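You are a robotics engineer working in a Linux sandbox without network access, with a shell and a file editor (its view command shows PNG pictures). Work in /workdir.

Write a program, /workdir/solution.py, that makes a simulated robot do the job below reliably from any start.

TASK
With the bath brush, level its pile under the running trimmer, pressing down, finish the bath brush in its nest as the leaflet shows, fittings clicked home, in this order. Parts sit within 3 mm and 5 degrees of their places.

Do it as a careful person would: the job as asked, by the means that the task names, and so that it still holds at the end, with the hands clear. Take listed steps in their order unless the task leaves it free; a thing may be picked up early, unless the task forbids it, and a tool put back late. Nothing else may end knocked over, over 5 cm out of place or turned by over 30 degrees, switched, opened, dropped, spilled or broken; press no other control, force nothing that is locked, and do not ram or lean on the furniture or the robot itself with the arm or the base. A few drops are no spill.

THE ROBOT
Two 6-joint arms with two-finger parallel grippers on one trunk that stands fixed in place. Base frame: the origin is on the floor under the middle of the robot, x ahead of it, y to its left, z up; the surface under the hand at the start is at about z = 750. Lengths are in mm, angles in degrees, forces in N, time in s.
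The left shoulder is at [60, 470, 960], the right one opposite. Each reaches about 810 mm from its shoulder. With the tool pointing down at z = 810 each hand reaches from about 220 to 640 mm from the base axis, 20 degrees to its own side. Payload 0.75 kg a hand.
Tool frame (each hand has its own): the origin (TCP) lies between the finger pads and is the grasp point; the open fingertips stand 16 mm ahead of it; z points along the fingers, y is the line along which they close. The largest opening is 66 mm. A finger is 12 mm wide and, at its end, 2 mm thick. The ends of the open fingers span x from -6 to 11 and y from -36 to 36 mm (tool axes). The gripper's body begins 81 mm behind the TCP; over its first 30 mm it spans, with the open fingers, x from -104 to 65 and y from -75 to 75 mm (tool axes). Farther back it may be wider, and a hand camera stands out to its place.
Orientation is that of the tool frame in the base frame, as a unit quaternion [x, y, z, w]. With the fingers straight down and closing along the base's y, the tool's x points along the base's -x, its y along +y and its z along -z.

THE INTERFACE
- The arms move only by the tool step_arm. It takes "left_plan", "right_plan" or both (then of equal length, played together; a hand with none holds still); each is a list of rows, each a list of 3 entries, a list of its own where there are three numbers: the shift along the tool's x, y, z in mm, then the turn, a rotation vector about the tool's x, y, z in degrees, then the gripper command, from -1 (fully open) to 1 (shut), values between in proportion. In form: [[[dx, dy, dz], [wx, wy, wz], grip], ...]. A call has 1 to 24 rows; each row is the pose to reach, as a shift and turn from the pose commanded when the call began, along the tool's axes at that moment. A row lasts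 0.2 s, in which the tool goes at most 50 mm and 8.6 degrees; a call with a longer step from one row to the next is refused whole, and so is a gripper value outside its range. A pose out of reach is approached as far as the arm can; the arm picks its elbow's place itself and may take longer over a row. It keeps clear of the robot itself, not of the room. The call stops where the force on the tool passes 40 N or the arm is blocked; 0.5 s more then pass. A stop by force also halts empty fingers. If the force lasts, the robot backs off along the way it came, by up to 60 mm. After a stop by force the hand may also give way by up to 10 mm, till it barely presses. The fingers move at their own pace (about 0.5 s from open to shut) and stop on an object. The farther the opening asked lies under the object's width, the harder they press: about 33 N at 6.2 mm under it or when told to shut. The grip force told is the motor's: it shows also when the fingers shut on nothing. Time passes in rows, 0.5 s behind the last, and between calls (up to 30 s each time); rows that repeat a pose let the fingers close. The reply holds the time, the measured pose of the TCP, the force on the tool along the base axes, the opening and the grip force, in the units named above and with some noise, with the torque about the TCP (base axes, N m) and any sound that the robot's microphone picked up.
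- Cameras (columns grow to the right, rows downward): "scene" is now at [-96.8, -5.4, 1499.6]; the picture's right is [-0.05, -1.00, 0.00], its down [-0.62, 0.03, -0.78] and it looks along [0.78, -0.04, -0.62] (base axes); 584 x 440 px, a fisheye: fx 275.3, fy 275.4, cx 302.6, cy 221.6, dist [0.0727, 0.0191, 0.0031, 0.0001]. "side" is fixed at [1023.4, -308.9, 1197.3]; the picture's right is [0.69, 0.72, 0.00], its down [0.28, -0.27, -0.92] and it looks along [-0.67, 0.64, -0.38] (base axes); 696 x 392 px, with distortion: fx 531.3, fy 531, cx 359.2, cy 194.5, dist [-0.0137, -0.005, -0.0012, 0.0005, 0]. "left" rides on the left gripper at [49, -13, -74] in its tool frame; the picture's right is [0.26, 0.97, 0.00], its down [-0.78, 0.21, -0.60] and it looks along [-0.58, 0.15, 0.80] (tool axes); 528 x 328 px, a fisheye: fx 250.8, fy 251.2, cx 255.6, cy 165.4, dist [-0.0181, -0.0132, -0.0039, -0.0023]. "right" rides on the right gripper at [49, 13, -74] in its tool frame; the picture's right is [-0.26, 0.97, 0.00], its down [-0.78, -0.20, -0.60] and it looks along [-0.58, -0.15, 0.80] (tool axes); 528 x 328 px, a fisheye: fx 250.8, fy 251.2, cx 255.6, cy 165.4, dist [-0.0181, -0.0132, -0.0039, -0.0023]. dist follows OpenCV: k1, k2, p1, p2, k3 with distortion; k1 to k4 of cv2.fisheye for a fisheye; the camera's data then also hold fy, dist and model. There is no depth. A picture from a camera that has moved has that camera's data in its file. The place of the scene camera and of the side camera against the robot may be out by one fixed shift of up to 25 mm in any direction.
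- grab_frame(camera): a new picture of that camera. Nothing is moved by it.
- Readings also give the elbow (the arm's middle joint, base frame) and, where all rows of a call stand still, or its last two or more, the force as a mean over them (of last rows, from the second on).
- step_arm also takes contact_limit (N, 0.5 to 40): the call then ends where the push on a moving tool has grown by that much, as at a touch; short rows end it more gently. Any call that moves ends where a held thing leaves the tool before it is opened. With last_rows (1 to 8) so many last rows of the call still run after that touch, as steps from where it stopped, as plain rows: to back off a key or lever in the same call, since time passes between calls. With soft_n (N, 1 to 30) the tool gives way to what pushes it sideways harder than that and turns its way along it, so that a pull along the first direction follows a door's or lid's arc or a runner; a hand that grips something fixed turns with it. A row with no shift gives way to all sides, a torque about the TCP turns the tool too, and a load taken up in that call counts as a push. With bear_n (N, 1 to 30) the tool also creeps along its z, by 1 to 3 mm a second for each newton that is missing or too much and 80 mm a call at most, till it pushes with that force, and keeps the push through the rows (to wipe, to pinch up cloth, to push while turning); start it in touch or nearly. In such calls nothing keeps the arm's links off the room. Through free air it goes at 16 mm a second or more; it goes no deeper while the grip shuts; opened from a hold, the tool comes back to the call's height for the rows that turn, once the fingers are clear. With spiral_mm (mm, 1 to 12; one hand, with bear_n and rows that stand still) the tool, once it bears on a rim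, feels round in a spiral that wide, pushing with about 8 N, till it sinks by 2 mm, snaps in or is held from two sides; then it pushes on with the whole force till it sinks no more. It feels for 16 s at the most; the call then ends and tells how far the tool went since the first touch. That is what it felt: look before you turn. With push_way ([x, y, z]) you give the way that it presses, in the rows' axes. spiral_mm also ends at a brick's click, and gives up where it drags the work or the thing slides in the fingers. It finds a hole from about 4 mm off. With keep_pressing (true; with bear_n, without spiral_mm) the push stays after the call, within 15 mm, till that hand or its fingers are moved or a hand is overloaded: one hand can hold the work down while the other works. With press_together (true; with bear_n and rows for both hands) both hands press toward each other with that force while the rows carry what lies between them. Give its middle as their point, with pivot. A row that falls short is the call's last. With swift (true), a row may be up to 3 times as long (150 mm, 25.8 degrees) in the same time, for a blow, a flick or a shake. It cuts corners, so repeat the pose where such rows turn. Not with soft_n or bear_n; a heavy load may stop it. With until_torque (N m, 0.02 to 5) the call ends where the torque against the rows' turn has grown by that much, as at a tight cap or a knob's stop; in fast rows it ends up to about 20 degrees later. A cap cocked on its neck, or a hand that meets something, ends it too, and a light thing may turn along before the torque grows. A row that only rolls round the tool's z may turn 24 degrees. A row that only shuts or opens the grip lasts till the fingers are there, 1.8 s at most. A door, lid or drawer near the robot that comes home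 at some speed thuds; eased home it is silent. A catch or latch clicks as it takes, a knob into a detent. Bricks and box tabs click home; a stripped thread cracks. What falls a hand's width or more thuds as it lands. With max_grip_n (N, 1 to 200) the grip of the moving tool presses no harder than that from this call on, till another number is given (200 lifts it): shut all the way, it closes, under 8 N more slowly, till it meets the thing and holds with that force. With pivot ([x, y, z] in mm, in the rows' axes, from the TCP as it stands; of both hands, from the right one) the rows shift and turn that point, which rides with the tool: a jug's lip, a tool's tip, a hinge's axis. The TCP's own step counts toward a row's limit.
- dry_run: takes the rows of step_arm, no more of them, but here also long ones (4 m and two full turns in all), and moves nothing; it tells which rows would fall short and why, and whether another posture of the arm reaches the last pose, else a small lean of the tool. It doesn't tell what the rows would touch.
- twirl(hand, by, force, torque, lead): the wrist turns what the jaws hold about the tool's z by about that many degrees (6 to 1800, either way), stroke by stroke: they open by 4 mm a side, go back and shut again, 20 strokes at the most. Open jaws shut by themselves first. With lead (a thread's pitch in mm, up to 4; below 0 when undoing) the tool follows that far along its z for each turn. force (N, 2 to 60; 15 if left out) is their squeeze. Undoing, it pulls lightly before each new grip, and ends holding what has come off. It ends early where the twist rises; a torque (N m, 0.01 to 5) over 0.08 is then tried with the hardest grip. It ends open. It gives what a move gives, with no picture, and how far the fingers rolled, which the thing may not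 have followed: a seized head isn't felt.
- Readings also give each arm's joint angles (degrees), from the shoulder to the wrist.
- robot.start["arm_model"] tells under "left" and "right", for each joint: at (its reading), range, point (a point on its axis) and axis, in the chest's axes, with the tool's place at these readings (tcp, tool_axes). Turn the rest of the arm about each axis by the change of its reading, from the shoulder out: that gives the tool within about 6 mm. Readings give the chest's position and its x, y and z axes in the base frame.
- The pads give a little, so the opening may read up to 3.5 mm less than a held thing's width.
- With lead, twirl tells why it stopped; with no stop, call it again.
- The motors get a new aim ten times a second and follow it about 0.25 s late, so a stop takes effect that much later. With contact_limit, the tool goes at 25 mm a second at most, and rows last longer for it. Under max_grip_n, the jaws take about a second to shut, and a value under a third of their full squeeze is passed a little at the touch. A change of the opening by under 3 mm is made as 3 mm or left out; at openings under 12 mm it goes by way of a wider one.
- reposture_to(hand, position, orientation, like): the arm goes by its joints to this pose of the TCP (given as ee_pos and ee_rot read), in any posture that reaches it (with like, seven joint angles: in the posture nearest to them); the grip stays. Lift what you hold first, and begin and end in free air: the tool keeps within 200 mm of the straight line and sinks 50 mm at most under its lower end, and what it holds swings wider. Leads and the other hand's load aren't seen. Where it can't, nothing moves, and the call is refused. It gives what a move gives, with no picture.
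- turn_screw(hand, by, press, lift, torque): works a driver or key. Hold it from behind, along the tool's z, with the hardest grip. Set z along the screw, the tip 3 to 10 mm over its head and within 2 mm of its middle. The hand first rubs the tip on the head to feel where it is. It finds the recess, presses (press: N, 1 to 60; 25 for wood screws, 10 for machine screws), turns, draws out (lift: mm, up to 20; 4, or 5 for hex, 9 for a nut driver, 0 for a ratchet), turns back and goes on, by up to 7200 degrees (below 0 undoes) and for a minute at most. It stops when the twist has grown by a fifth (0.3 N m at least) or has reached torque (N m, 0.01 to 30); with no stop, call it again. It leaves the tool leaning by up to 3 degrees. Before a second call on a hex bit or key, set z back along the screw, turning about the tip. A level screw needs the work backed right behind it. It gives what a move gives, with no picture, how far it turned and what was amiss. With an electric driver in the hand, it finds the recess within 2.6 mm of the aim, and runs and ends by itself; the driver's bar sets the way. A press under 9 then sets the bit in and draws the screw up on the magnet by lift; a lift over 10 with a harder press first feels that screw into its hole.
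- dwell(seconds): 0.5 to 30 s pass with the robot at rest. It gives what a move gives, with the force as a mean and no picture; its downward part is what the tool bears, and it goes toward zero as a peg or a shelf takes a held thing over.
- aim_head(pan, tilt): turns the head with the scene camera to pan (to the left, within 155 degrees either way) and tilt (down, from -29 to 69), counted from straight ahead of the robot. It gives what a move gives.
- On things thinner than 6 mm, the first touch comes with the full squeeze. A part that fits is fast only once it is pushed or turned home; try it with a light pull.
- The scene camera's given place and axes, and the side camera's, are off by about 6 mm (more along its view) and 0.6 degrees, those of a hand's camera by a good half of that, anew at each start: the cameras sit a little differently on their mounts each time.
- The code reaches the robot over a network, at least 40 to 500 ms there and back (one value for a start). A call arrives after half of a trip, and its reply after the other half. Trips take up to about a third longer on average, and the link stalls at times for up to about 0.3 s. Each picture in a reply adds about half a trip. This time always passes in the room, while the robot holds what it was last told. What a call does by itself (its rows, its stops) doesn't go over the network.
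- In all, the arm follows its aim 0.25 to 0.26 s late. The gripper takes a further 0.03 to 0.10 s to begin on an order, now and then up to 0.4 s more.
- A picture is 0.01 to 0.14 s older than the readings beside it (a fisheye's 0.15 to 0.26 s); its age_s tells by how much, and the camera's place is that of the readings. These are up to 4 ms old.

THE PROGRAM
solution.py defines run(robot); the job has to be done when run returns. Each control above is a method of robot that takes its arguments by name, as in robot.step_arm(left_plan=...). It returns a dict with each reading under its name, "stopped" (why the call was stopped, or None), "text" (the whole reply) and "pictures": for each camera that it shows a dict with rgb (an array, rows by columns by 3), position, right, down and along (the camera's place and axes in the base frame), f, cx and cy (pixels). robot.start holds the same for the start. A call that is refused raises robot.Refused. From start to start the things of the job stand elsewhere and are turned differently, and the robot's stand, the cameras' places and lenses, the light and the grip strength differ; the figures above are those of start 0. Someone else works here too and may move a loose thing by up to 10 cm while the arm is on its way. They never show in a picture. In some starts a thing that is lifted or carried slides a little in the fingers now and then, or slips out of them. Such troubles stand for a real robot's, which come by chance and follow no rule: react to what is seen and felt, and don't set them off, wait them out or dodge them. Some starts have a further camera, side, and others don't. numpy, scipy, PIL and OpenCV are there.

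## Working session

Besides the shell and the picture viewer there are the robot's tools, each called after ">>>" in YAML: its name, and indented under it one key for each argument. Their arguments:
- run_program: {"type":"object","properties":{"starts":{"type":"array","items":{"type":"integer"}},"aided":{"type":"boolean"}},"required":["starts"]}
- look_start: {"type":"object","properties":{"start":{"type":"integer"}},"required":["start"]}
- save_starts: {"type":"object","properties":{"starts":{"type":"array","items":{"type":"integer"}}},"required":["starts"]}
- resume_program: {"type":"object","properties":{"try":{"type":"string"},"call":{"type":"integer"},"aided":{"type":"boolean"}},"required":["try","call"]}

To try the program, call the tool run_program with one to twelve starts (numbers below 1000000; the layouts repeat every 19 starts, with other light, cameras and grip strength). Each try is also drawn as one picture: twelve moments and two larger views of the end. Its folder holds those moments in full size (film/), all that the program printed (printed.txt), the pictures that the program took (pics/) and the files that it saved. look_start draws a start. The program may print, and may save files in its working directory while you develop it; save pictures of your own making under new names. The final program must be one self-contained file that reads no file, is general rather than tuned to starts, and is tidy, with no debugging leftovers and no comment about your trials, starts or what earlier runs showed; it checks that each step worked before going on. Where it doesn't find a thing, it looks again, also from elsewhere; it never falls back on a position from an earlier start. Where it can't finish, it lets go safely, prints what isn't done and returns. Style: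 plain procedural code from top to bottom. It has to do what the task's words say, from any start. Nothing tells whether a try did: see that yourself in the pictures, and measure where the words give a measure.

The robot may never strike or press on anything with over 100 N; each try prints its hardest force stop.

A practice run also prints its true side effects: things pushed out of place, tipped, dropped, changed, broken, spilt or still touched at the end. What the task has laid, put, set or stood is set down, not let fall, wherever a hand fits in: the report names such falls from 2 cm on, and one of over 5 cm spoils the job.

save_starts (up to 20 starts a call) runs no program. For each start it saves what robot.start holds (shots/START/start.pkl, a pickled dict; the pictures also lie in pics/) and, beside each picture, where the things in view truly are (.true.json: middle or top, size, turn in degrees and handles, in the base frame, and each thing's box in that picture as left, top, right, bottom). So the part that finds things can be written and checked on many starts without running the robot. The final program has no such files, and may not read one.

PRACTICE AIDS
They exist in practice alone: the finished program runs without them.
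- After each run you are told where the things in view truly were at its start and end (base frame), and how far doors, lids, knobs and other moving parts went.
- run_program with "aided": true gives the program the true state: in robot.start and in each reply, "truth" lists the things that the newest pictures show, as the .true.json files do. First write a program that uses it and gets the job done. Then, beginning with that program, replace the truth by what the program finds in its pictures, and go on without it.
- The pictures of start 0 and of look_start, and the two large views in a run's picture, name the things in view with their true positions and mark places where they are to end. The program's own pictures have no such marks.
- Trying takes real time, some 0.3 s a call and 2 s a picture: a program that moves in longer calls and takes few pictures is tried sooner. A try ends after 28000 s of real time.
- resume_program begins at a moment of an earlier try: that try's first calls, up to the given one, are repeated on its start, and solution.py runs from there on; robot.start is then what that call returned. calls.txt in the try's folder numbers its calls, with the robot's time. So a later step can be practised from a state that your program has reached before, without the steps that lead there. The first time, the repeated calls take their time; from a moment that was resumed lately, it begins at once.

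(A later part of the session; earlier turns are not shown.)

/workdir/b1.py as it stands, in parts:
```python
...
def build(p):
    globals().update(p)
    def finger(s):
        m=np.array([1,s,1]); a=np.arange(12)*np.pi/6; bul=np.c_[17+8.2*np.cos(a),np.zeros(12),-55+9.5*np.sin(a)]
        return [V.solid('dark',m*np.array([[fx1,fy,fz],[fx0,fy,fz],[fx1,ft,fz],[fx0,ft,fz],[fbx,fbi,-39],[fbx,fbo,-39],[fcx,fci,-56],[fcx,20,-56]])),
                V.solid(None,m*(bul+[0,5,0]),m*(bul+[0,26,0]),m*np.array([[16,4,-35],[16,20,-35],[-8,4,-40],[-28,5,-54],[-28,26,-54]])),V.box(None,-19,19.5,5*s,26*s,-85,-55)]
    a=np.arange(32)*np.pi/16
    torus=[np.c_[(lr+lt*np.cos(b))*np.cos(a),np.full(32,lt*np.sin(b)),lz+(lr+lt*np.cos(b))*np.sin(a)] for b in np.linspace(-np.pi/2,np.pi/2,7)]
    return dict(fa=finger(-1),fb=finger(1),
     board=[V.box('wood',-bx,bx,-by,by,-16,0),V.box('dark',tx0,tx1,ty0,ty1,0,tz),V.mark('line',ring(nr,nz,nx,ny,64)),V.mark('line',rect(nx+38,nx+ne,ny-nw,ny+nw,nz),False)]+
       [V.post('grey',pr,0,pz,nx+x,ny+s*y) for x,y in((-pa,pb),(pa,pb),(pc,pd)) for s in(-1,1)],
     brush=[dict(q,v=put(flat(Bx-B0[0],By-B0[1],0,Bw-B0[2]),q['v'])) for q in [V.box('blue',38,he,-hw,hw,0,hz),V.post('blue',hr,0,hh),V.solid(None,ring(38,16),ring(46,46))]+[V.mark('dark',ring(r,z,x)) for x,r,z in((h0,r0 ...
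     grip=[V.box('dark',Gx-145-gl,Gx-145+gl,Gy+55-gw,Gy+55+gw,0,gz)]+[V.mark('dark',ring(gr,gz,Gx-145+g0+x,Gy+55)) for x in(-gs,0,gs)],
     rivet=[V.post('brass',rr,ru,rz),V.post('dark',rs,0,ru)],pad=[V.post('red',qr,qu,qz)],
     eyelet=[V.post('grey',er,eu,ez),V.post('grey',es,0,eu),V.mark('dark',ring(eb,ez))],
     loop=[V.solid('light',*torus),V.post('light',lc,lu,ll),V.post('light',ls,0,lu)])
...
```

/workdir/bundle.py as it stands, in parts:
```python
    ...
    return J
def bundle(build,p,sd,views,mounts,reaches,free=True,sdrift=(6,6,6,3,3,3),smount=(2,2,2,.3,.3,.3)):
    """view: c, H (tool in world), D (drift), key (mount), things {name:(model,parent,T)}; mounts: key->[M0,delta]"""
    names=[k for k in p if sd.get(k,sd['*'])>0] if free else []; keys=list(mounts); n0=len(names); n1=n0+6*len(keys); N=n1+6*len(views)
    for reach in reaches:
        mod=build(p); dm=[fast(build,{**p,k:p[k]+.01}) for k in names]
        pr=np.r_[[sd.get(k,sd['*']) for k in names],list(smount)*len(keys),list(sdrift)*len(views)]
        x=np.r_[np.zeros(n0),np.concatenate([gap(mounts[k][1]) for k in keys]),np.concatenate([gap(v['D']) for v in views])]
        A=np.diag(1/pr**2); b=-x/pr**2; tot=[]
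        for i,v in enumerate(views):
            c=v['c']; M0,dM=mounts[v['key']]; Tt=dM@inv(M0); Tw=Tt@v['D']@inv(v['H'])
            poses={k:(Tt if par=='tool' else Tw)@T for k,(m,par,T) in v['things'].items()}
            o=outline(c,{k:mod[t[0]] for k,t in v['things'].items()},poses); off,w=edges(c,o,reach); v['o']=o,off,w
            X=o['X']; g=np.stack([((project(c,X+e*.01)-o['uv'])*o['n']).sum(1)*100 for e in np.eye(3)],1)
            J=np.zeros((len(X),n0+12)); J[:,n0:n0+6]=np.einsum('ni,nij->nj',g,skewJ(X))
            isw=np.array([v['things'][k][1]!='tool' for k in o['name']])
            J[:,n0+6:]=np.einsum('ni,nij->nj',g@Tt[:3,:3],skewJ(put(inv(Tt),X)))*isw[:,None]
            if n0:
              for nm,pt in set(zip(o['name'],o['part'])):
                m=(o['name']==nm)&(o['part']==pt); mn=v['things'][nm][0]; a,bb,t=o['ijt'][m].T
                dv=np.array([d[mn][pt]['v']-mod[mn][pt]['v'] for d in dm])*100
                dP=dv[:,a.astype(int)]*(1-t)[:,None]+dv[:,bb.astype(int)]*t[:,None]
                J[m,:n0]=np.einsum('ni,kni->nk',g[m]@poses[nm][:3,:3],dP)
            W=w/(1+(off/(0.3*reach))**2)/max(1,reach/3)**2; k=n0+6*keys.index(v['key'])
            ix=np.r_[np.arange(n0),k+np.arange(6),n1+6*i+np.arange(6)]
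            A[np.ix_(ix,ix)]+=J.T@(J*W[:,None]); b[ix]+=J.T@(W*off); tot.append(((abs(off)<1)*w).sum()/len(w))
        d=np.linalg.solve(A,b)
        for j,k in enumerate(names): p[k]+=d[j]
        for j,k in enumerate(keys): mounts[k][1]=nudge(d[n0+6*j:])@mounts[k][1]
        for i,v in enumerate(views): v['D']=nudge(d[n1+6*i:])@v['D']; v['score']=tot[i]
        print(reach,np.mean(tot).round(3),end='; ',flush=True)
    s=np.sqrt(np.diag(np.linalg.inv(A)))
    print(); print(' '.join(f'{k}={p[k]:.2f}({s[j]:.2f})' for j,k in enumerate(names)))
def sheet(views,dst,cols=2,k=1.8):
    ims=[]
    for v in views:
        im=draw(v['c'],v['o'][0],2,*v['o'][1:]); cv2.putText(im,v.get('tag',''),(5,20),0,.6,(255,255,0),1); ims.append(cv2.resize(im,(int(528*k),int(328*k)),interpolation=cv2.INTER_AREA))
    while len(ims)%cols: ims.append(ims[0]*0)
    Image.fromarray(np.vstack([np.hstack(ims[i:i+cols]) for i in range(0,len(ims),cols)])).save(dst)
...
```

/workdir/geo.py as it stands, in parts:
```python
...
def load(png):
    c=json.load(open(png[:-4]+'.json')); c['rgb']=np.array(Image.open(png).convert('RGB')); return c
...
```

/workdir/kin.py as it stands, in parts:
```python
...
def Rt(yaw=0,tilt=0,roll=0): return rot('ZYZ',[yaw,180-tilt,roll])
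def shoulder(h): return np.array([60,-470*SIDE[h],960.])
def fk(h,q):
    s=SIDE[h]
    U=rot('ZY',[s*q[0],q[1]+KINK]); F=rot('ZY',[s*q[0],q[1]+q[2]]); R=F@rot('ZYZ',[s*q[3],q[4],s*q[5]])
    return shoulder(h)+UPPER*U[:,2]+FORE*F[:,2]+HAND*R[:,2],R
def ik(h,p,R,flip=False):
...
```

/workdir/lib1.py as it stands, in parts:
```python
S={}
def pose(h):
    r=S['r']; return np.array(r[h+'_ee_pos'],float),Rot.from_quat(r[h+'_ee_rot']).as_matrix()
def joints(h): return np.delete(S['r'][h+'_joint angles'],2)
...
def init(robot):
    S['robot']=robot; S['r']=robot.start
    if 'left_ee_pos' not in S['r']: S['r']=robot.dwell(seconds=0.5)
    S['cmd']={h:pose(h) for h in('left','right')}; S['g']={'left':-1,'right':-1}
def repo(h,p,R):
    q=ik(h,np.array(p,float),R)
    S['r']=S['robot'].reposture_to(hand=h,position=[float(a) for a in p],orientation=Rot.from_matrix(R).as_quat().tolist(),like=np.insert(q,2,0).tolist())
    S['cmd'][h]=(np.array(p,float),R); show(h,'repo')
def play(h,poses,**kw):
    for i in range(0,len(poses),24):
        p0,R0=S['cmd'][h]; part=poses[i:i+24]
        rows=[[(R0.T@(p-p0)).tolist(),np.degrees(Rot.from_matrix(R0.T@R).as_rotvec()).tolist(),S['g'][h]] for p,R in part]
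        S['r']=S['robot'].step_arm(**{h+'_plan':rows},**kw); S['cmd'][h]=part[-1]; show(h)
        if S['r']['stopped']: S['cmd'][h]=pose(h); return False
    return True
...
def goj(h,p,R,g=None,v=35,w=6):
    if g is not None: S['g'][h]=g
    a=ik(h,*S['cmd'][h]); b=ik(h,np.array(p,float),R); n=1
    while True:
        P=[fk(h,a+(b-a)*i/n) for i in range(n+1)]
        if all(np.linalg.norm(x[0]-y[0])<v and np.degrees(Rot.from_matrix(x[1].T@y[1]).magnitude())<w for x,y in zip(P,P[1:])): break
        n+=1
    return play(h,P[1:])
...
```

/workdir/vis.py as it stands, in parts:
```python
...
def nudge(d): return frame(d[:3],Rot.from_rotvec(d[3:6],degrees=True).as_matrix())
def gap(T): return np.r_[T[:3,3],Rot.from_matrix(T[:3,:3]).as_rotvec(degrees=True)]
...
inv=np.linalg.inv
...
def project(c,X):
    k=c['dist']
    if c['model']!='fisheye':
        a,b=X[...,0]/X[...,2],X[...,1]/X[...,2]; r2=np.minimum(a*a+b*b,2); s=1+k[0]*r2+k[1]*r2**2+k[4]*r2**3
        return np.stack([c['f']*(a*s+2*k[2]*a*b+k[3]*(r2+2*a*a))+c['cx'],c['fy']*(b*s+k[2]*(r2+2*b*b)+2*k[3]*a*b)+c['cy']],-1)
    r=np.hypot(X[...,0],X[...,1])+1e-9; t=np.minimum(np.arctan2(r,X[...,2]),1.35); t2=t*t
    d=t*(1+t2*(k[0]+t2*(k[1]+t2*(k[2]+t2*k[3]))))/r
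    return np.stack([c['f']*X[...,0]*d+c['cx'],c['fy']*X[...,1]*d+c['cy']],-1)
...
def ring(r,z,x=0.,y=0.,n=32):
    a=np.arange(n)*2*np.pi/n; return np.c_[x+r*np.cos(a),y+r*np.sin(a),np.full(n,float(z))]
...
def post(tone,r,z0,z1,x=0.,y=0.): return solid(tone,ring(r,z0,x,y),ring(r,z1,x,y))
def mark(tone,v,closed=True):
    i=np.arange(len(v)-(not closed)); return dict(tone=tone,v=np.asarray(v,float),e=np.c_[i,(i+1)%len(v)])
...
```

View /workdir/v/a.png

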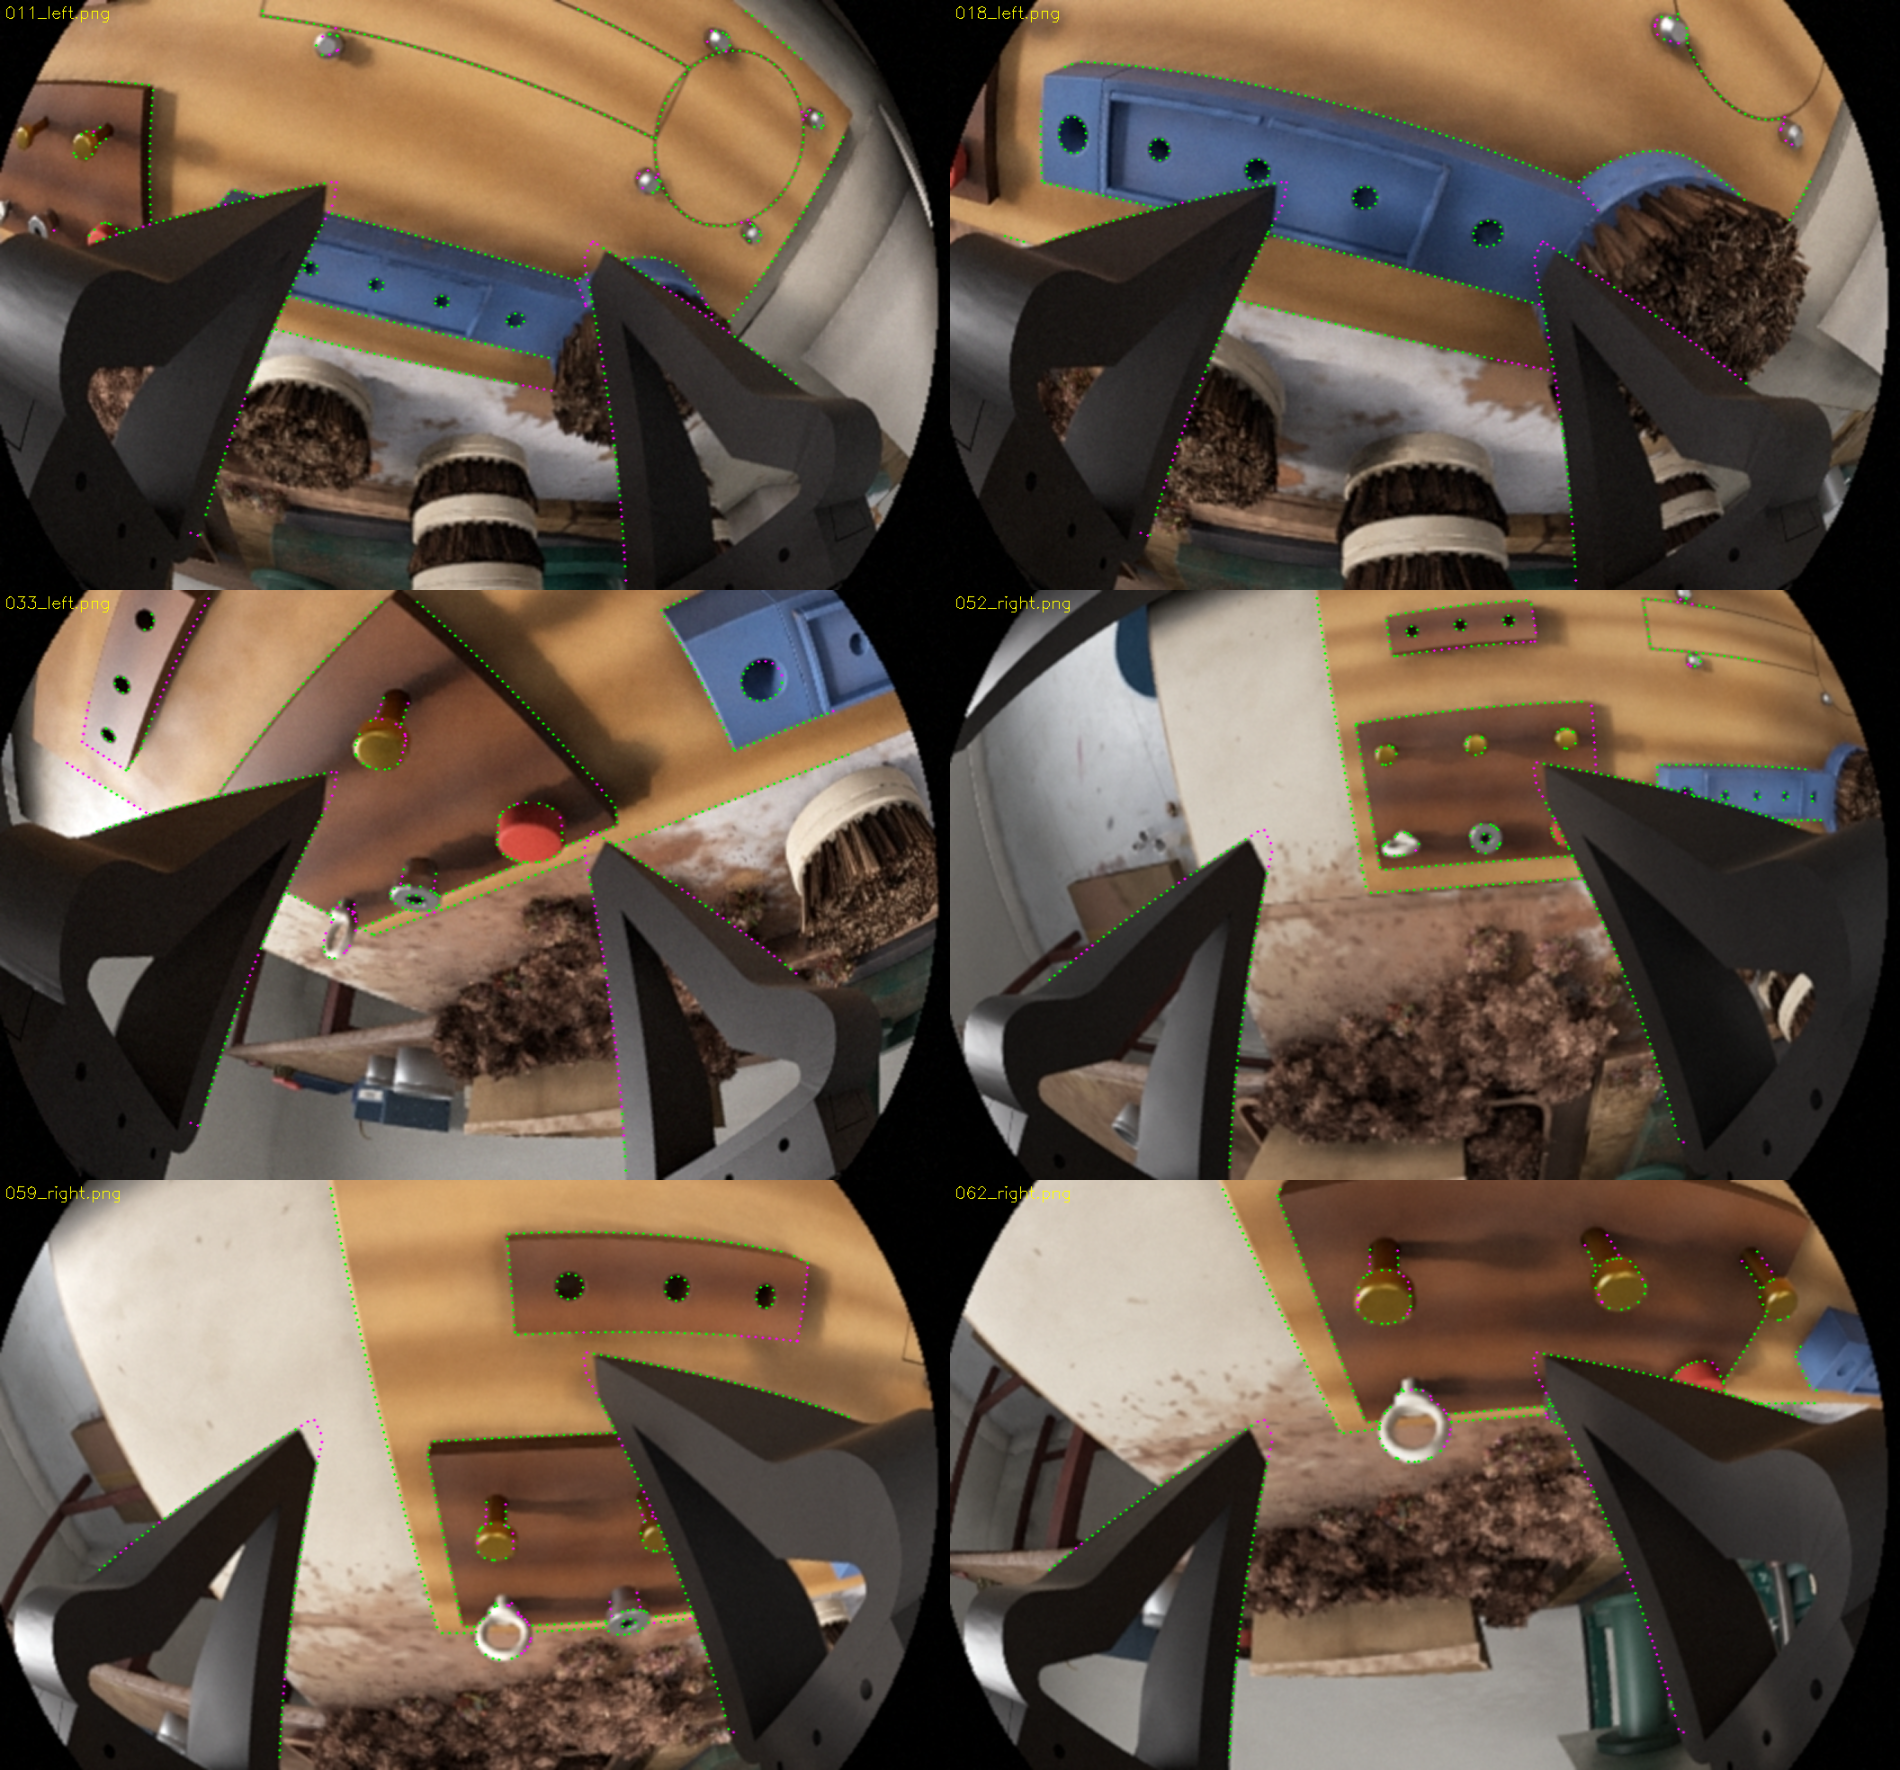

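```bash
cd /workdir; python - <<'E'
s=open('bundle.py').read()
s=s.replace("smount=(2,2,2,.3,.3,.3)):","smount=(1.5,1.5,3.5,.3,.3,.3),slens=(1e-4,)*4):")
s=s.replace("n1=n0+6*len(keys)","n1=n0+10*len(keys)")
s=s.replace("    for reach in reaches:\n","    for k in keys:\n        if len(mounts[k])<3: mounts[k].append(np.zeros(4))\n    for reach in reaches:\n")
s=s.replace("list(smount)*len(keys)","(list(smount)+list(slens))*len(keys)")
s=s.replace("[gap(mounts[k][1]) for k in keys]","[np.r_[gap(mounts[k][1]),mounts[k][2]] for k in keys]")
s=s.replace("c=v['c']; M0,dM=mounts[v['key']];","M0,dM,L=mounts[v['key']]; c=lens(v['c'],L);")
s=s.replace("J=np.zeros((len(X),n0+12));","J=np.zeros((len(X),n0+16)); J[:,n0+6:n0+10]=np.stack([((project(lens(c,e*.01),X)-o['uv'])*o['n']).sum(1)*100 for e in np.eye(4)],1);")
s=s.replace("J[:,n0+6:]=","J[:,n0+10:]=").replace("k=n0+6*keys","k=n0+10*keys").replace("k+np.arange(6)","k+np.arange(10)")
s=s.replace("mounts[k][1]=nudge(d[n0+6*j:])@mounts[k][1]","mounts[k][1]=nudge(d[n0+10*j:])@mounts[k][1]; mounts[k][2]=mounts[k][2]+d[n0+10*j+6:][:4]")
s=s.replace("def bundle(","def lens(c,L): return dict(c,f=c['f']*(1+L[0]/100),fy=c['fy']*(1+L[0]/100),cx=c['cx']+L[1],cy=c['cy']+L[2],dist=[c['dist'][0]+L[3]/100]+list(c['dist'][1:]))\ndef bundle(")
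open('bundle.py','w').write(s)
s=open('b1.py').read()
s=s.replace("[fx1,ft,fz],[fx0,ft,fz]","[fx1,fy+1,fz],[fx0,fy+1,fz]")
s=s.replace("V.post('brass',rr,ru,rz),V.post('dark',rs,0,ru)]","V.post('brass',rr,ru,rz),V.post('dark',rs,0,ru),V.mark('brass',ring(rt,rz))]")
s=s.replace("V.post('grey',er,eu,ez),V.post('grey',es,0,eu),V.mark('dark',ring(eb,ez))]","V.post('any',er,eu,ez),V.post('any',es,0,eu),V.mark('dark',ring(eb,ez)),V.mark('grey',ring(et,ez))]")
open('b1.py','w').write(s)
E
cat > b3.py <<'E'
from b1 import *
p,views,mounts=pickle.load(open('/tmp/b2.pkl','rb'))
p.update(fx1=7.,fx0=-2.,fz=12.,fy=0.,rt=5.5,et=9.,eu=16.,es=5.,hh=20.,rr=6.,ru=22.,ll=16.,lu=13.)
sd={'*':1.,'Bx':0,'X0':0,'Y0':0,'ft':0,'hh':0,'ll':0}
bundle(build,p,sd,views,mounts,[8,6,5,4],False)
bundle(build,p,sd,views,mounts,[5,4,3,3,2,2,2,2],slens=(1.5,2,2,1))
D={v['key']:v for v in views[::-1]}
for k,m in mounts.items(): print(k,round(D[k]['score'],2),gap(inv(D[k]['D'])),gap(m[1]),m[2])
A=np.array([np.r_[gap(inv(D[k]['D'])),gap(m[1]),m[2]] for k,m in mounts.items()]); print(A.mean(0),A.std(0),np.corrcoef(A[:,2],A[:,8])[0,1])
pickle.dump((p,views,mounts),open('/tmp/b3.pkl','wb'))
sheet([views[i] for i in(10,14,17,26)],'v/a.png')
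E
time python b3.py
```

```text
8 0.719; 6 0.759; 5 0.764; 4 0.767; 

5 0.767; 4 0.787; 3 0.788; 3 0.789; 2 0.789; 2 0.788; 2 0.786; 2 0.787; 
fx1=7.43(0.28) fx0=-2.70(0.29) fz=11.82(0.25) fy=-0.03(0.07) fbx=17.81(0.25) fbo=22.35(0.17) fbi=5.45(0.42) fcx=-26.27(0.31) fci=6.31(0.11) bx=229.02(0.09) by=108.93(0.07) tx0=74.65(0.08) tx1=214.47(0.07) ty0=-4.78(0.05) ty1=89.88(0.08) tz=8.10(0.10) nx=-165.11(0.11) ny=-54.81(0.06) nr=41.73(0.06) nw=16.68(0.03) ne=194.59(0.17) nz=0.39(0.13) pa=33.84(0.11) pb=33.66(0.10) pr=3.58(0.06) pz=6.87(0.21) pc=165.62(0.17) pd=22.61(0.10) By=52.44(0.10) Bw=-0.04(0.03) hw=16.69(0.04) hz=17.90(0.10) he=195.09(0.10) hr=41.59(0.09) h0=64.04(0.16) h1=96.79(0.15) h2=124.30(0.14) h3=151.71(0.14) h4=181.55(0.13) r0=3.81(0.09) r1=2.97(0.04) r4=5.45(0.07) hp=17.44(0.11) Gx=144.64(0.11) Gy=-54.75(0.07) gl=41.62(0.10) gw=12.04(0.05) gz=10.94(0.16) gs=27.53(0.11) gr=3.25(0.06) g0=0.29(0.13) rr=5.49(0.05) rz=27.38(0.11) ru=22.75(0.15) rs=3.12(0.07) qr=9.65(0.07) qz=19.46(0.15) qu=11.69(0.16) er=8.91(0.06) ez=22.29(0.09) eu=17.35(0.16) es=5.63(0.21) eb=3.08(0.08) lr=8.78(0.20) lt=2.22(0.15) lz=24.52(0.12) lc=5.85(0.13) lu=13.94(0.25) ls=3.51(0.29) rt=5.71(0.05) et=9.13(0.05)
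(9, 'left') 0.91 [-1.93  1.3   4.69 -2.05 -0.91 -3.85] [ 0.84 -0.42  3.77 -0.26  0.07 -0.07] [ 0.17  0.06 -0.67 -0.31]
(9, 'right') 0.87 [-5.03 -8.75  6.    4.64  0.36 -2.39] [-3.72 -0.73 -2.28  0.17  0.03 -0.37] [ 0.03 -0.15 -1.46 -0.21]
(0, 'left') 0.89 [-2.76  0.43  4.04 -2.37 -2.1   2.1 ] [-0.18 -1.52  1.02 -0.05 -0.04  0.12] [-0.17 -0.28  0.68  0.17]
(0, 'right') 0.7 [ 2.22 -1.02 -6.01 -1.81  1.53 -0.24] [ 1.18 -0.4  -4.21  0.01 -0.02 -0.25] [ 0.37  0.57  0.36 -0.04]
(1, 'left') 0.74 [-1.65  7.12 -1.54 -0.49  2.49  2.56] [-2.14 -0.32 -1.9  -0.1   0.05  0.12] [-0.4   0.64 -0.3   0.2 ]
(1, 'right') 0.87 [ 0.81  5.17 -2.37  1.34 -2.11 -1.21] [ 1.84  0.34 -4.1  -0.01 -0.47  0.76] [ 0.8  -1.62  0.13  0.1 ]
(2, 'left') 0.79 [ 0.43 -5.02 -1.91  2.08 -0.1   0.3 ] [ 0.12 -0.53  0.99  0.03  0.    0.06] [-0.79  0.31 -0.39  0.32]
(2, 'right') 0.66 [-6.   -7.8   4.16  0.93  1.03  2.16] [-0.94  2.69 -1.81 -0.13 -0.04  0.19] [ 1.1  -0.35  1.44 -0.18]
(3, 'left') 0.69 [-10.9    0.23   6.81  -3.89  -1.93   2.01] [-1.67  0.11  2.4   0.09 -0.12 -0.  ] [ 0.4  -0.94 -0.25 -0.13]
(3, 'right') 0.82 [-0.59  4.48 -0.87  2.94 -4.38  1.87] [ 1.72 -1.09  3.94 -0.04 -0.11 -0.47] [-0.46 -0.19  0.27  0.23]
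(4, 'left') 0.67 [-4.9   0.95  0.74  0.13 -1.36  0.02] [-0.78 -0.63  0.47  0.08 -0.07 -0.06] [ 0.33 -0.04 -0.11  0.1 ]
(4, 'right') 0.65 [-6.32 -0.02 -2.4   0.94 -1.2  -3.38] [-0.08  0.32  2.01  0.11 -0.08 -0.08] [ 0.67  0.28 -1.4   0.19]
(5, 'left') 0.64 [-3.82  5.06  1.2   0.06  2.04 -0.79] [-0.4   0.27  1.49  0.01  0.03 -0.01] [ 0.02  0.96 -0.24  0.02]
(5, 'right') 0.72 [ 0.78  2.94 -0.95 -2.86 -0.1  -1.09] [-0.09  0.58  0.28 -0.01 -0.06 -0.16] [-0.14 -0.2   0.18 -0.05]
(6, 'left') 0.65 [-3.43 -4.46  1.07  0.17 -0.13  1.11] [-0.44  1.57  0.13  0.05 -0.07 -0.16] [ 0.03  0.53 -0.6  -0.18]
(6, 'right') 0.7 [ 1.05  1.99 -3.23  0.22 -1.23 -7.77] [-0.78  0.76 -6.71  0.02 -0.17 -0.14] [ 1.02 -0.45  0.76 -0.3 ]
(7, 'left') 0.72 [-3.24  8.37 -5.34 -1.23  2.61  4.69] [ 0.02  1.47 -4.01 -0.15 -0.08 -0.3 ] [ 0.18 -0.95  1.34 -0.28]
(7, 'right') 0.71 [ 1.54 -0.34 -4.37 -0.41  2.02  3.15] [-0.44  0.44 -7.22  0.01  0.07  0.04] [ 0.52  0.74  0.55 -0.26]
(8, 'left') 0.9 [-1.66  0.74  5.96 -0.53 -0.63  0.18] [ 0.05 -0.73  5.33 -0.07 -0.25  0.22] [-0.71 -0.44  0.27  0.33]
(8, 'right') 0.81 [ 1.96  4.94 -3.05 -1.55 -1.19  4.81] [-1.44 -1.83 -2.99 -0.02 -0.05 -0.23] [-0.14 -0.16  0.51  0.12]
(10, 'left') 0.9 [0.14 3.69 3.   1.36 3.41 0.04] [-0.05 -2.28  4.    0.13 -0.18  0.17] [-0.78 -0.68 -0.83  0.08]
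(10, 'right') 0.62 [ 1.72  9.29 -3.64 -1.77 -0.02 -4.13] [ 0.45 -0.79  2.21  0.11 -0.02 -0.08] [-0.09  0.34 -0.63  0.25]
(11, 'left') 0.65 [-5.13  4.08  0.07  1.5   3.86  1.22] [-1.43  0.59 -1.9  -0.11 -0.01  0.01] [0.04 0.62 0.62 0.09]
(11, 'right') 0.85 [ 2.6   3.82 -5.83  0.7   0.27  2.81] [ 1.55  0.23 -0.45  0.04 -0.59  0.67] [ 0.27 -1.05  0.35  0.18]
(12, 'left') 0.77 [-2.39 -1.85 -2.38 -0.88 -1.45 -2.39] [-0.04  1.41 -2.04  0.02  0.14  0.02] [-0.06  1.36 -0.26  0.13]
(12, 'right') 0.75 [-1.25 -1.28 -2.5  -0.4   2.1  -1.83] [ 0.24  0.87  1.09  0.05 -0.05 -0.06] [ 0.18  0.07 -0.98  0.07]
(13, 'left') 0.78 [-1.86 -1.92 -3.63  1.01 -0.36 -2.51] [-0.43  0.   -2.25 -0.04  0.01  0.22] [-0.4   0.73  0.06  0.3 ]
(13, 'right') 0.78 [-4.59  0.6  -1.53  2.13 -1.2  -5.51] [-0.73 -0.76 -4.65  0.04  0.03  0.15] [ 0.7  -0.15  0.24 -0.14]
(14, 'left') 0.88 [-5.25 10.7   2.59 -1.34  4.04 -1.8 ] [ 2.45  0.49 -0.51 -0.09 -0.22 -0.13] [-0.16  0.18 -0.01  0.22]
(14, 'right') 0.81 [-0.61  1.7  -0.53  1.74  2.02 -2.46] [ 0.25 -1.01 -2.68 -0.14 -0.43  0.5 ] [ 0.22 -2.74  0.62  0.22]
(15, 'left') 0.66 [-0.91  7.59 -2.95 -1.34  1.72 -0.01] [ 0.9  -0.36 -1.55 -0.15  0.03  0.11] [-1.15  0.96  0.68  0.28]
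(15, 'right') 0.66 [-9.01 -0.37  5.23  4.12 -2.71  0.86] [-0.31  0.91  1.8  -0.01 -0.04 -0.1 ] [ 0.62 -0.18 -0.41  0.16]
(16, 'left') 0.95 [-1.06  5.08  2.13  0.59  3.89 -1.33] [ 0.94 -3.19  7.17  0.09 -0.05 -0.46] [-0.84 -0.14 -1.08 -0.04]
(16, 'right') 0.75 [-1.33  0.96 -1.16  0.63 -0.27 -2.16] [ 1.36  0.01 -1.22 -0.03 -0.14 -0.41] [ 0.14 -0.04  0.08  0.38]
(17, 'left') 0.65 [-8.57  0.58 -0.84 -4.66 -5.58  3.64] [-0.63  0.58 -1.55  0.1  -0.03 -0.15] [ 0.18 -0.28 -0.05 -0.35]
(17, 'right') 0.91 [ 6.27  5.74  4.56 -1.74 -1.48  2.89] [-0.31 -0.54  4.44  0.14  0.09 -0.2 ] [-0.07  0.6  -1.97  0.18]
(18, 'left') 0.71 [-1.73 -6.05  5.77  1.8  -1.   -2.25] [ 1.16 -0.14  0.64  0.08  0.05  0.14] [ 0.09  1.33 -0.16  0.09]
(18, 'right') 0.69 [-5.78  1.52 -5.79  2.9  -4.5   1.72] [ 0.86  1.06 -2.93  0.01  0.   -0.25] [ 0.42  0.05 -0.4   0.46]
[-2.16  1.58 -0.13  0.07 -0.07 -0.24 -0.03 -0.07 -0.36 -0.   -0.07 -0.02  0.06 -0.02 -0.08  0.06] [3.49 4.4  3.7  2.01 2.29 2.77 1.17 1.1  3.2  0.09 0.15 0.27 0.5  0.78 0.72 0.21] 0.5717104652973544
real	0m17.563s
user	0m28.543s
sys	0m0.387s
```

View /workdir/v/a.png

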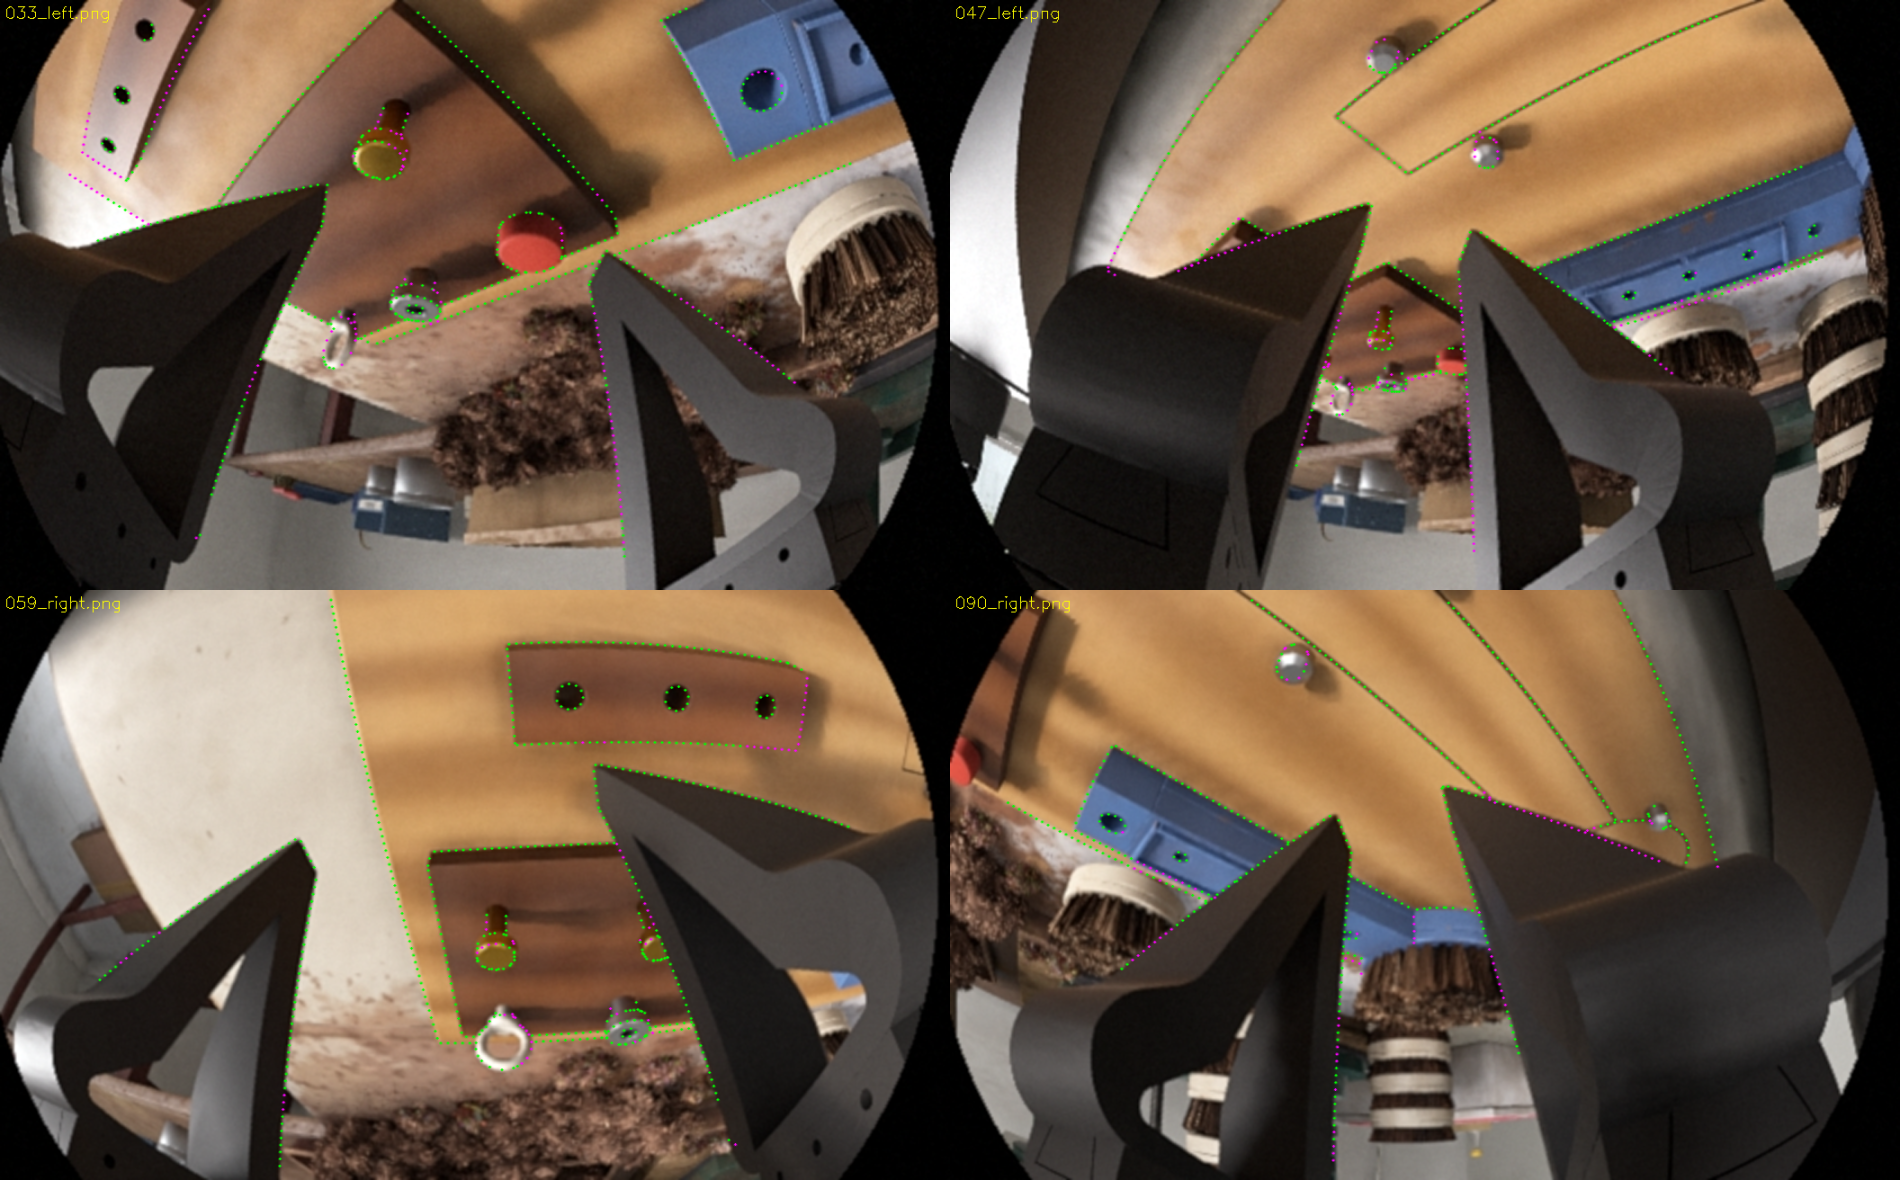

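```bash
cd /workdir
cat > e1.py <<'E'
import pickle
def run(robot):
    init(robot); log=[]; rng=np.random.default_rng(1)
    for h,p,yaw in(('left',[380,150,900],-45),('right',[380,-150,900],45)):
        p=np.array(p,float); repo(h,p,Rt(yaw,15)); q0=ik(h,p,Rt(yaw,15))
        def rec(tag,q): log.append((h,tag,q,ik(h,*pose(h)),joints(h),S['r'][h+'_ft_force'],S['r'][h+'_moment'],S['r']['clock']))
        for k in list(range(0,12))+list(range(12,-12,-1))+list(range(-12,4)):
            q=q0+0.15*k*np.array([1,1,-1,1,1,1]); play(h,[fk(h,q)]*2); rec('tri',q)
        for k in range(3): S['r']=robot.dwell(seconds=3); rec('dwell',q)
        for k in range(22):
            a=yaw*rng.uniform(.9,1.1); r=rng.uniform(330,520); t=rng.uniform(10,40)
            P=shoulder(h)+[r*np.cos(np.radians(a)),r*np.sin(np.radians(a)),rng.uniform(-70,40)]; R=Rt(a+rng.uniform(-30,30),t)
            goj(h,P,R); play(h,[S['cmd'][h]]*2); rec('big',ik(h,*S['cmd'][h]))
        if h=='left': goj(h,[330,380,1080],Rt(-15,30))
    pickle.dump(log,open('log1.pkl','wb')); print(' '*3000)
E
cat kin.py lib1.py e1.py > solution.py
```

```text
(no output)
```

>>> run_program:
  starts: [0]

```text
start 0: the program ran to its end; ended at 252 s after 201 calls; force stops 0; side effects: none; picture: runs/010_start0/film.png
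truly, at the start (base frame, mm): bath brush middle [465.0, 252.0, 789.0], turned -89.0 degrees; work board middle [414.0, 163.0, 762.0], turned -89.0 degrees; wooden grip middle [362.0, 18.0, 771.0], turned -89.0 degrees; brass rivet middle [431.0, 69.0, 780.0], turned -89.0 degrees; brass rivet middle [432.0, 19.0, 780.0], turned -89.0 degrees; brass rivet middle [432.0, -31.0, 780.0], turned -89.0 degrees; red thumb pad middle [486.0, 70.0, 776.0], turned -89.0 degrees; steel eyelet middle [487.0, 20.0, 777.0], turned -89.0 degrees; white hanging loop middle [487.0, -31.0, 784.0], turned -89.0 degrees; rough brush middle [646.0, 331.0, 911.0], turned 60.0 degrees; fibre wad middle [583.0, 38.0, 754.0]; rough brush middle [644.0, 330.0, 865.0], turned 10.0 degrees; fibre wad middle [593.0, 87.0, 754.0]; matted fibre clump middle [631.0, 11.0, 757.0], turned -90.0 degrees; rough brush middle [642.0, 329.0, 819.0], turned -40.0 degrees; fibre wad middle [643.0, -36.0, 756.0]
truly, at the end (base frame, mm): bath brush middle [465.0, 252.0, 789.0], turned -89.0 degrees; work board middle [414.0, 163.0, 762.0], turned -89.0 degrees; wooden grip middle [362.0, 18.0, 771.0], turned -89.0 degrees; brass rivet middle [431.0, 69.0, 780.0], turned -89.0 degrees; brass rivet middle [432.0, 19.0, 780.0], turned -89.0 degrees; brass rivet middle [432.0, -31.0, 780.0], turned -89.0 degrees; red thumb pad middle [486.0, 70.0, 776.0], turned -89.0 degrees; steel eyelet middle [487.0, 20.0, 777.0], turned -89.0 degrees; white hanging loop middle [487.0, -31.0, 784.0], turned -89.0 degrees; rough brush middle [646.0, 331.0, 911.0], turned 60.0 degrees; bath brush leaflet middle [426.0, 651.0, 883.0], turned -92.0 degrees; rough brush middle [644.0, 330.0, 865.0], turned 10.0 degrees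; trimmed brush middle [636.0, 516.0, 869.0], turned 21.0 degrees; rough brush middle [642.0, 329.0, 819.0], turned -40.0 degrees; trimmed brush middle [635.0, 515.0, 835.0], turned -16.0 degrees; trimmed brush middle [636.0, 513.0, 801.0], turned -53.0 degrees
```

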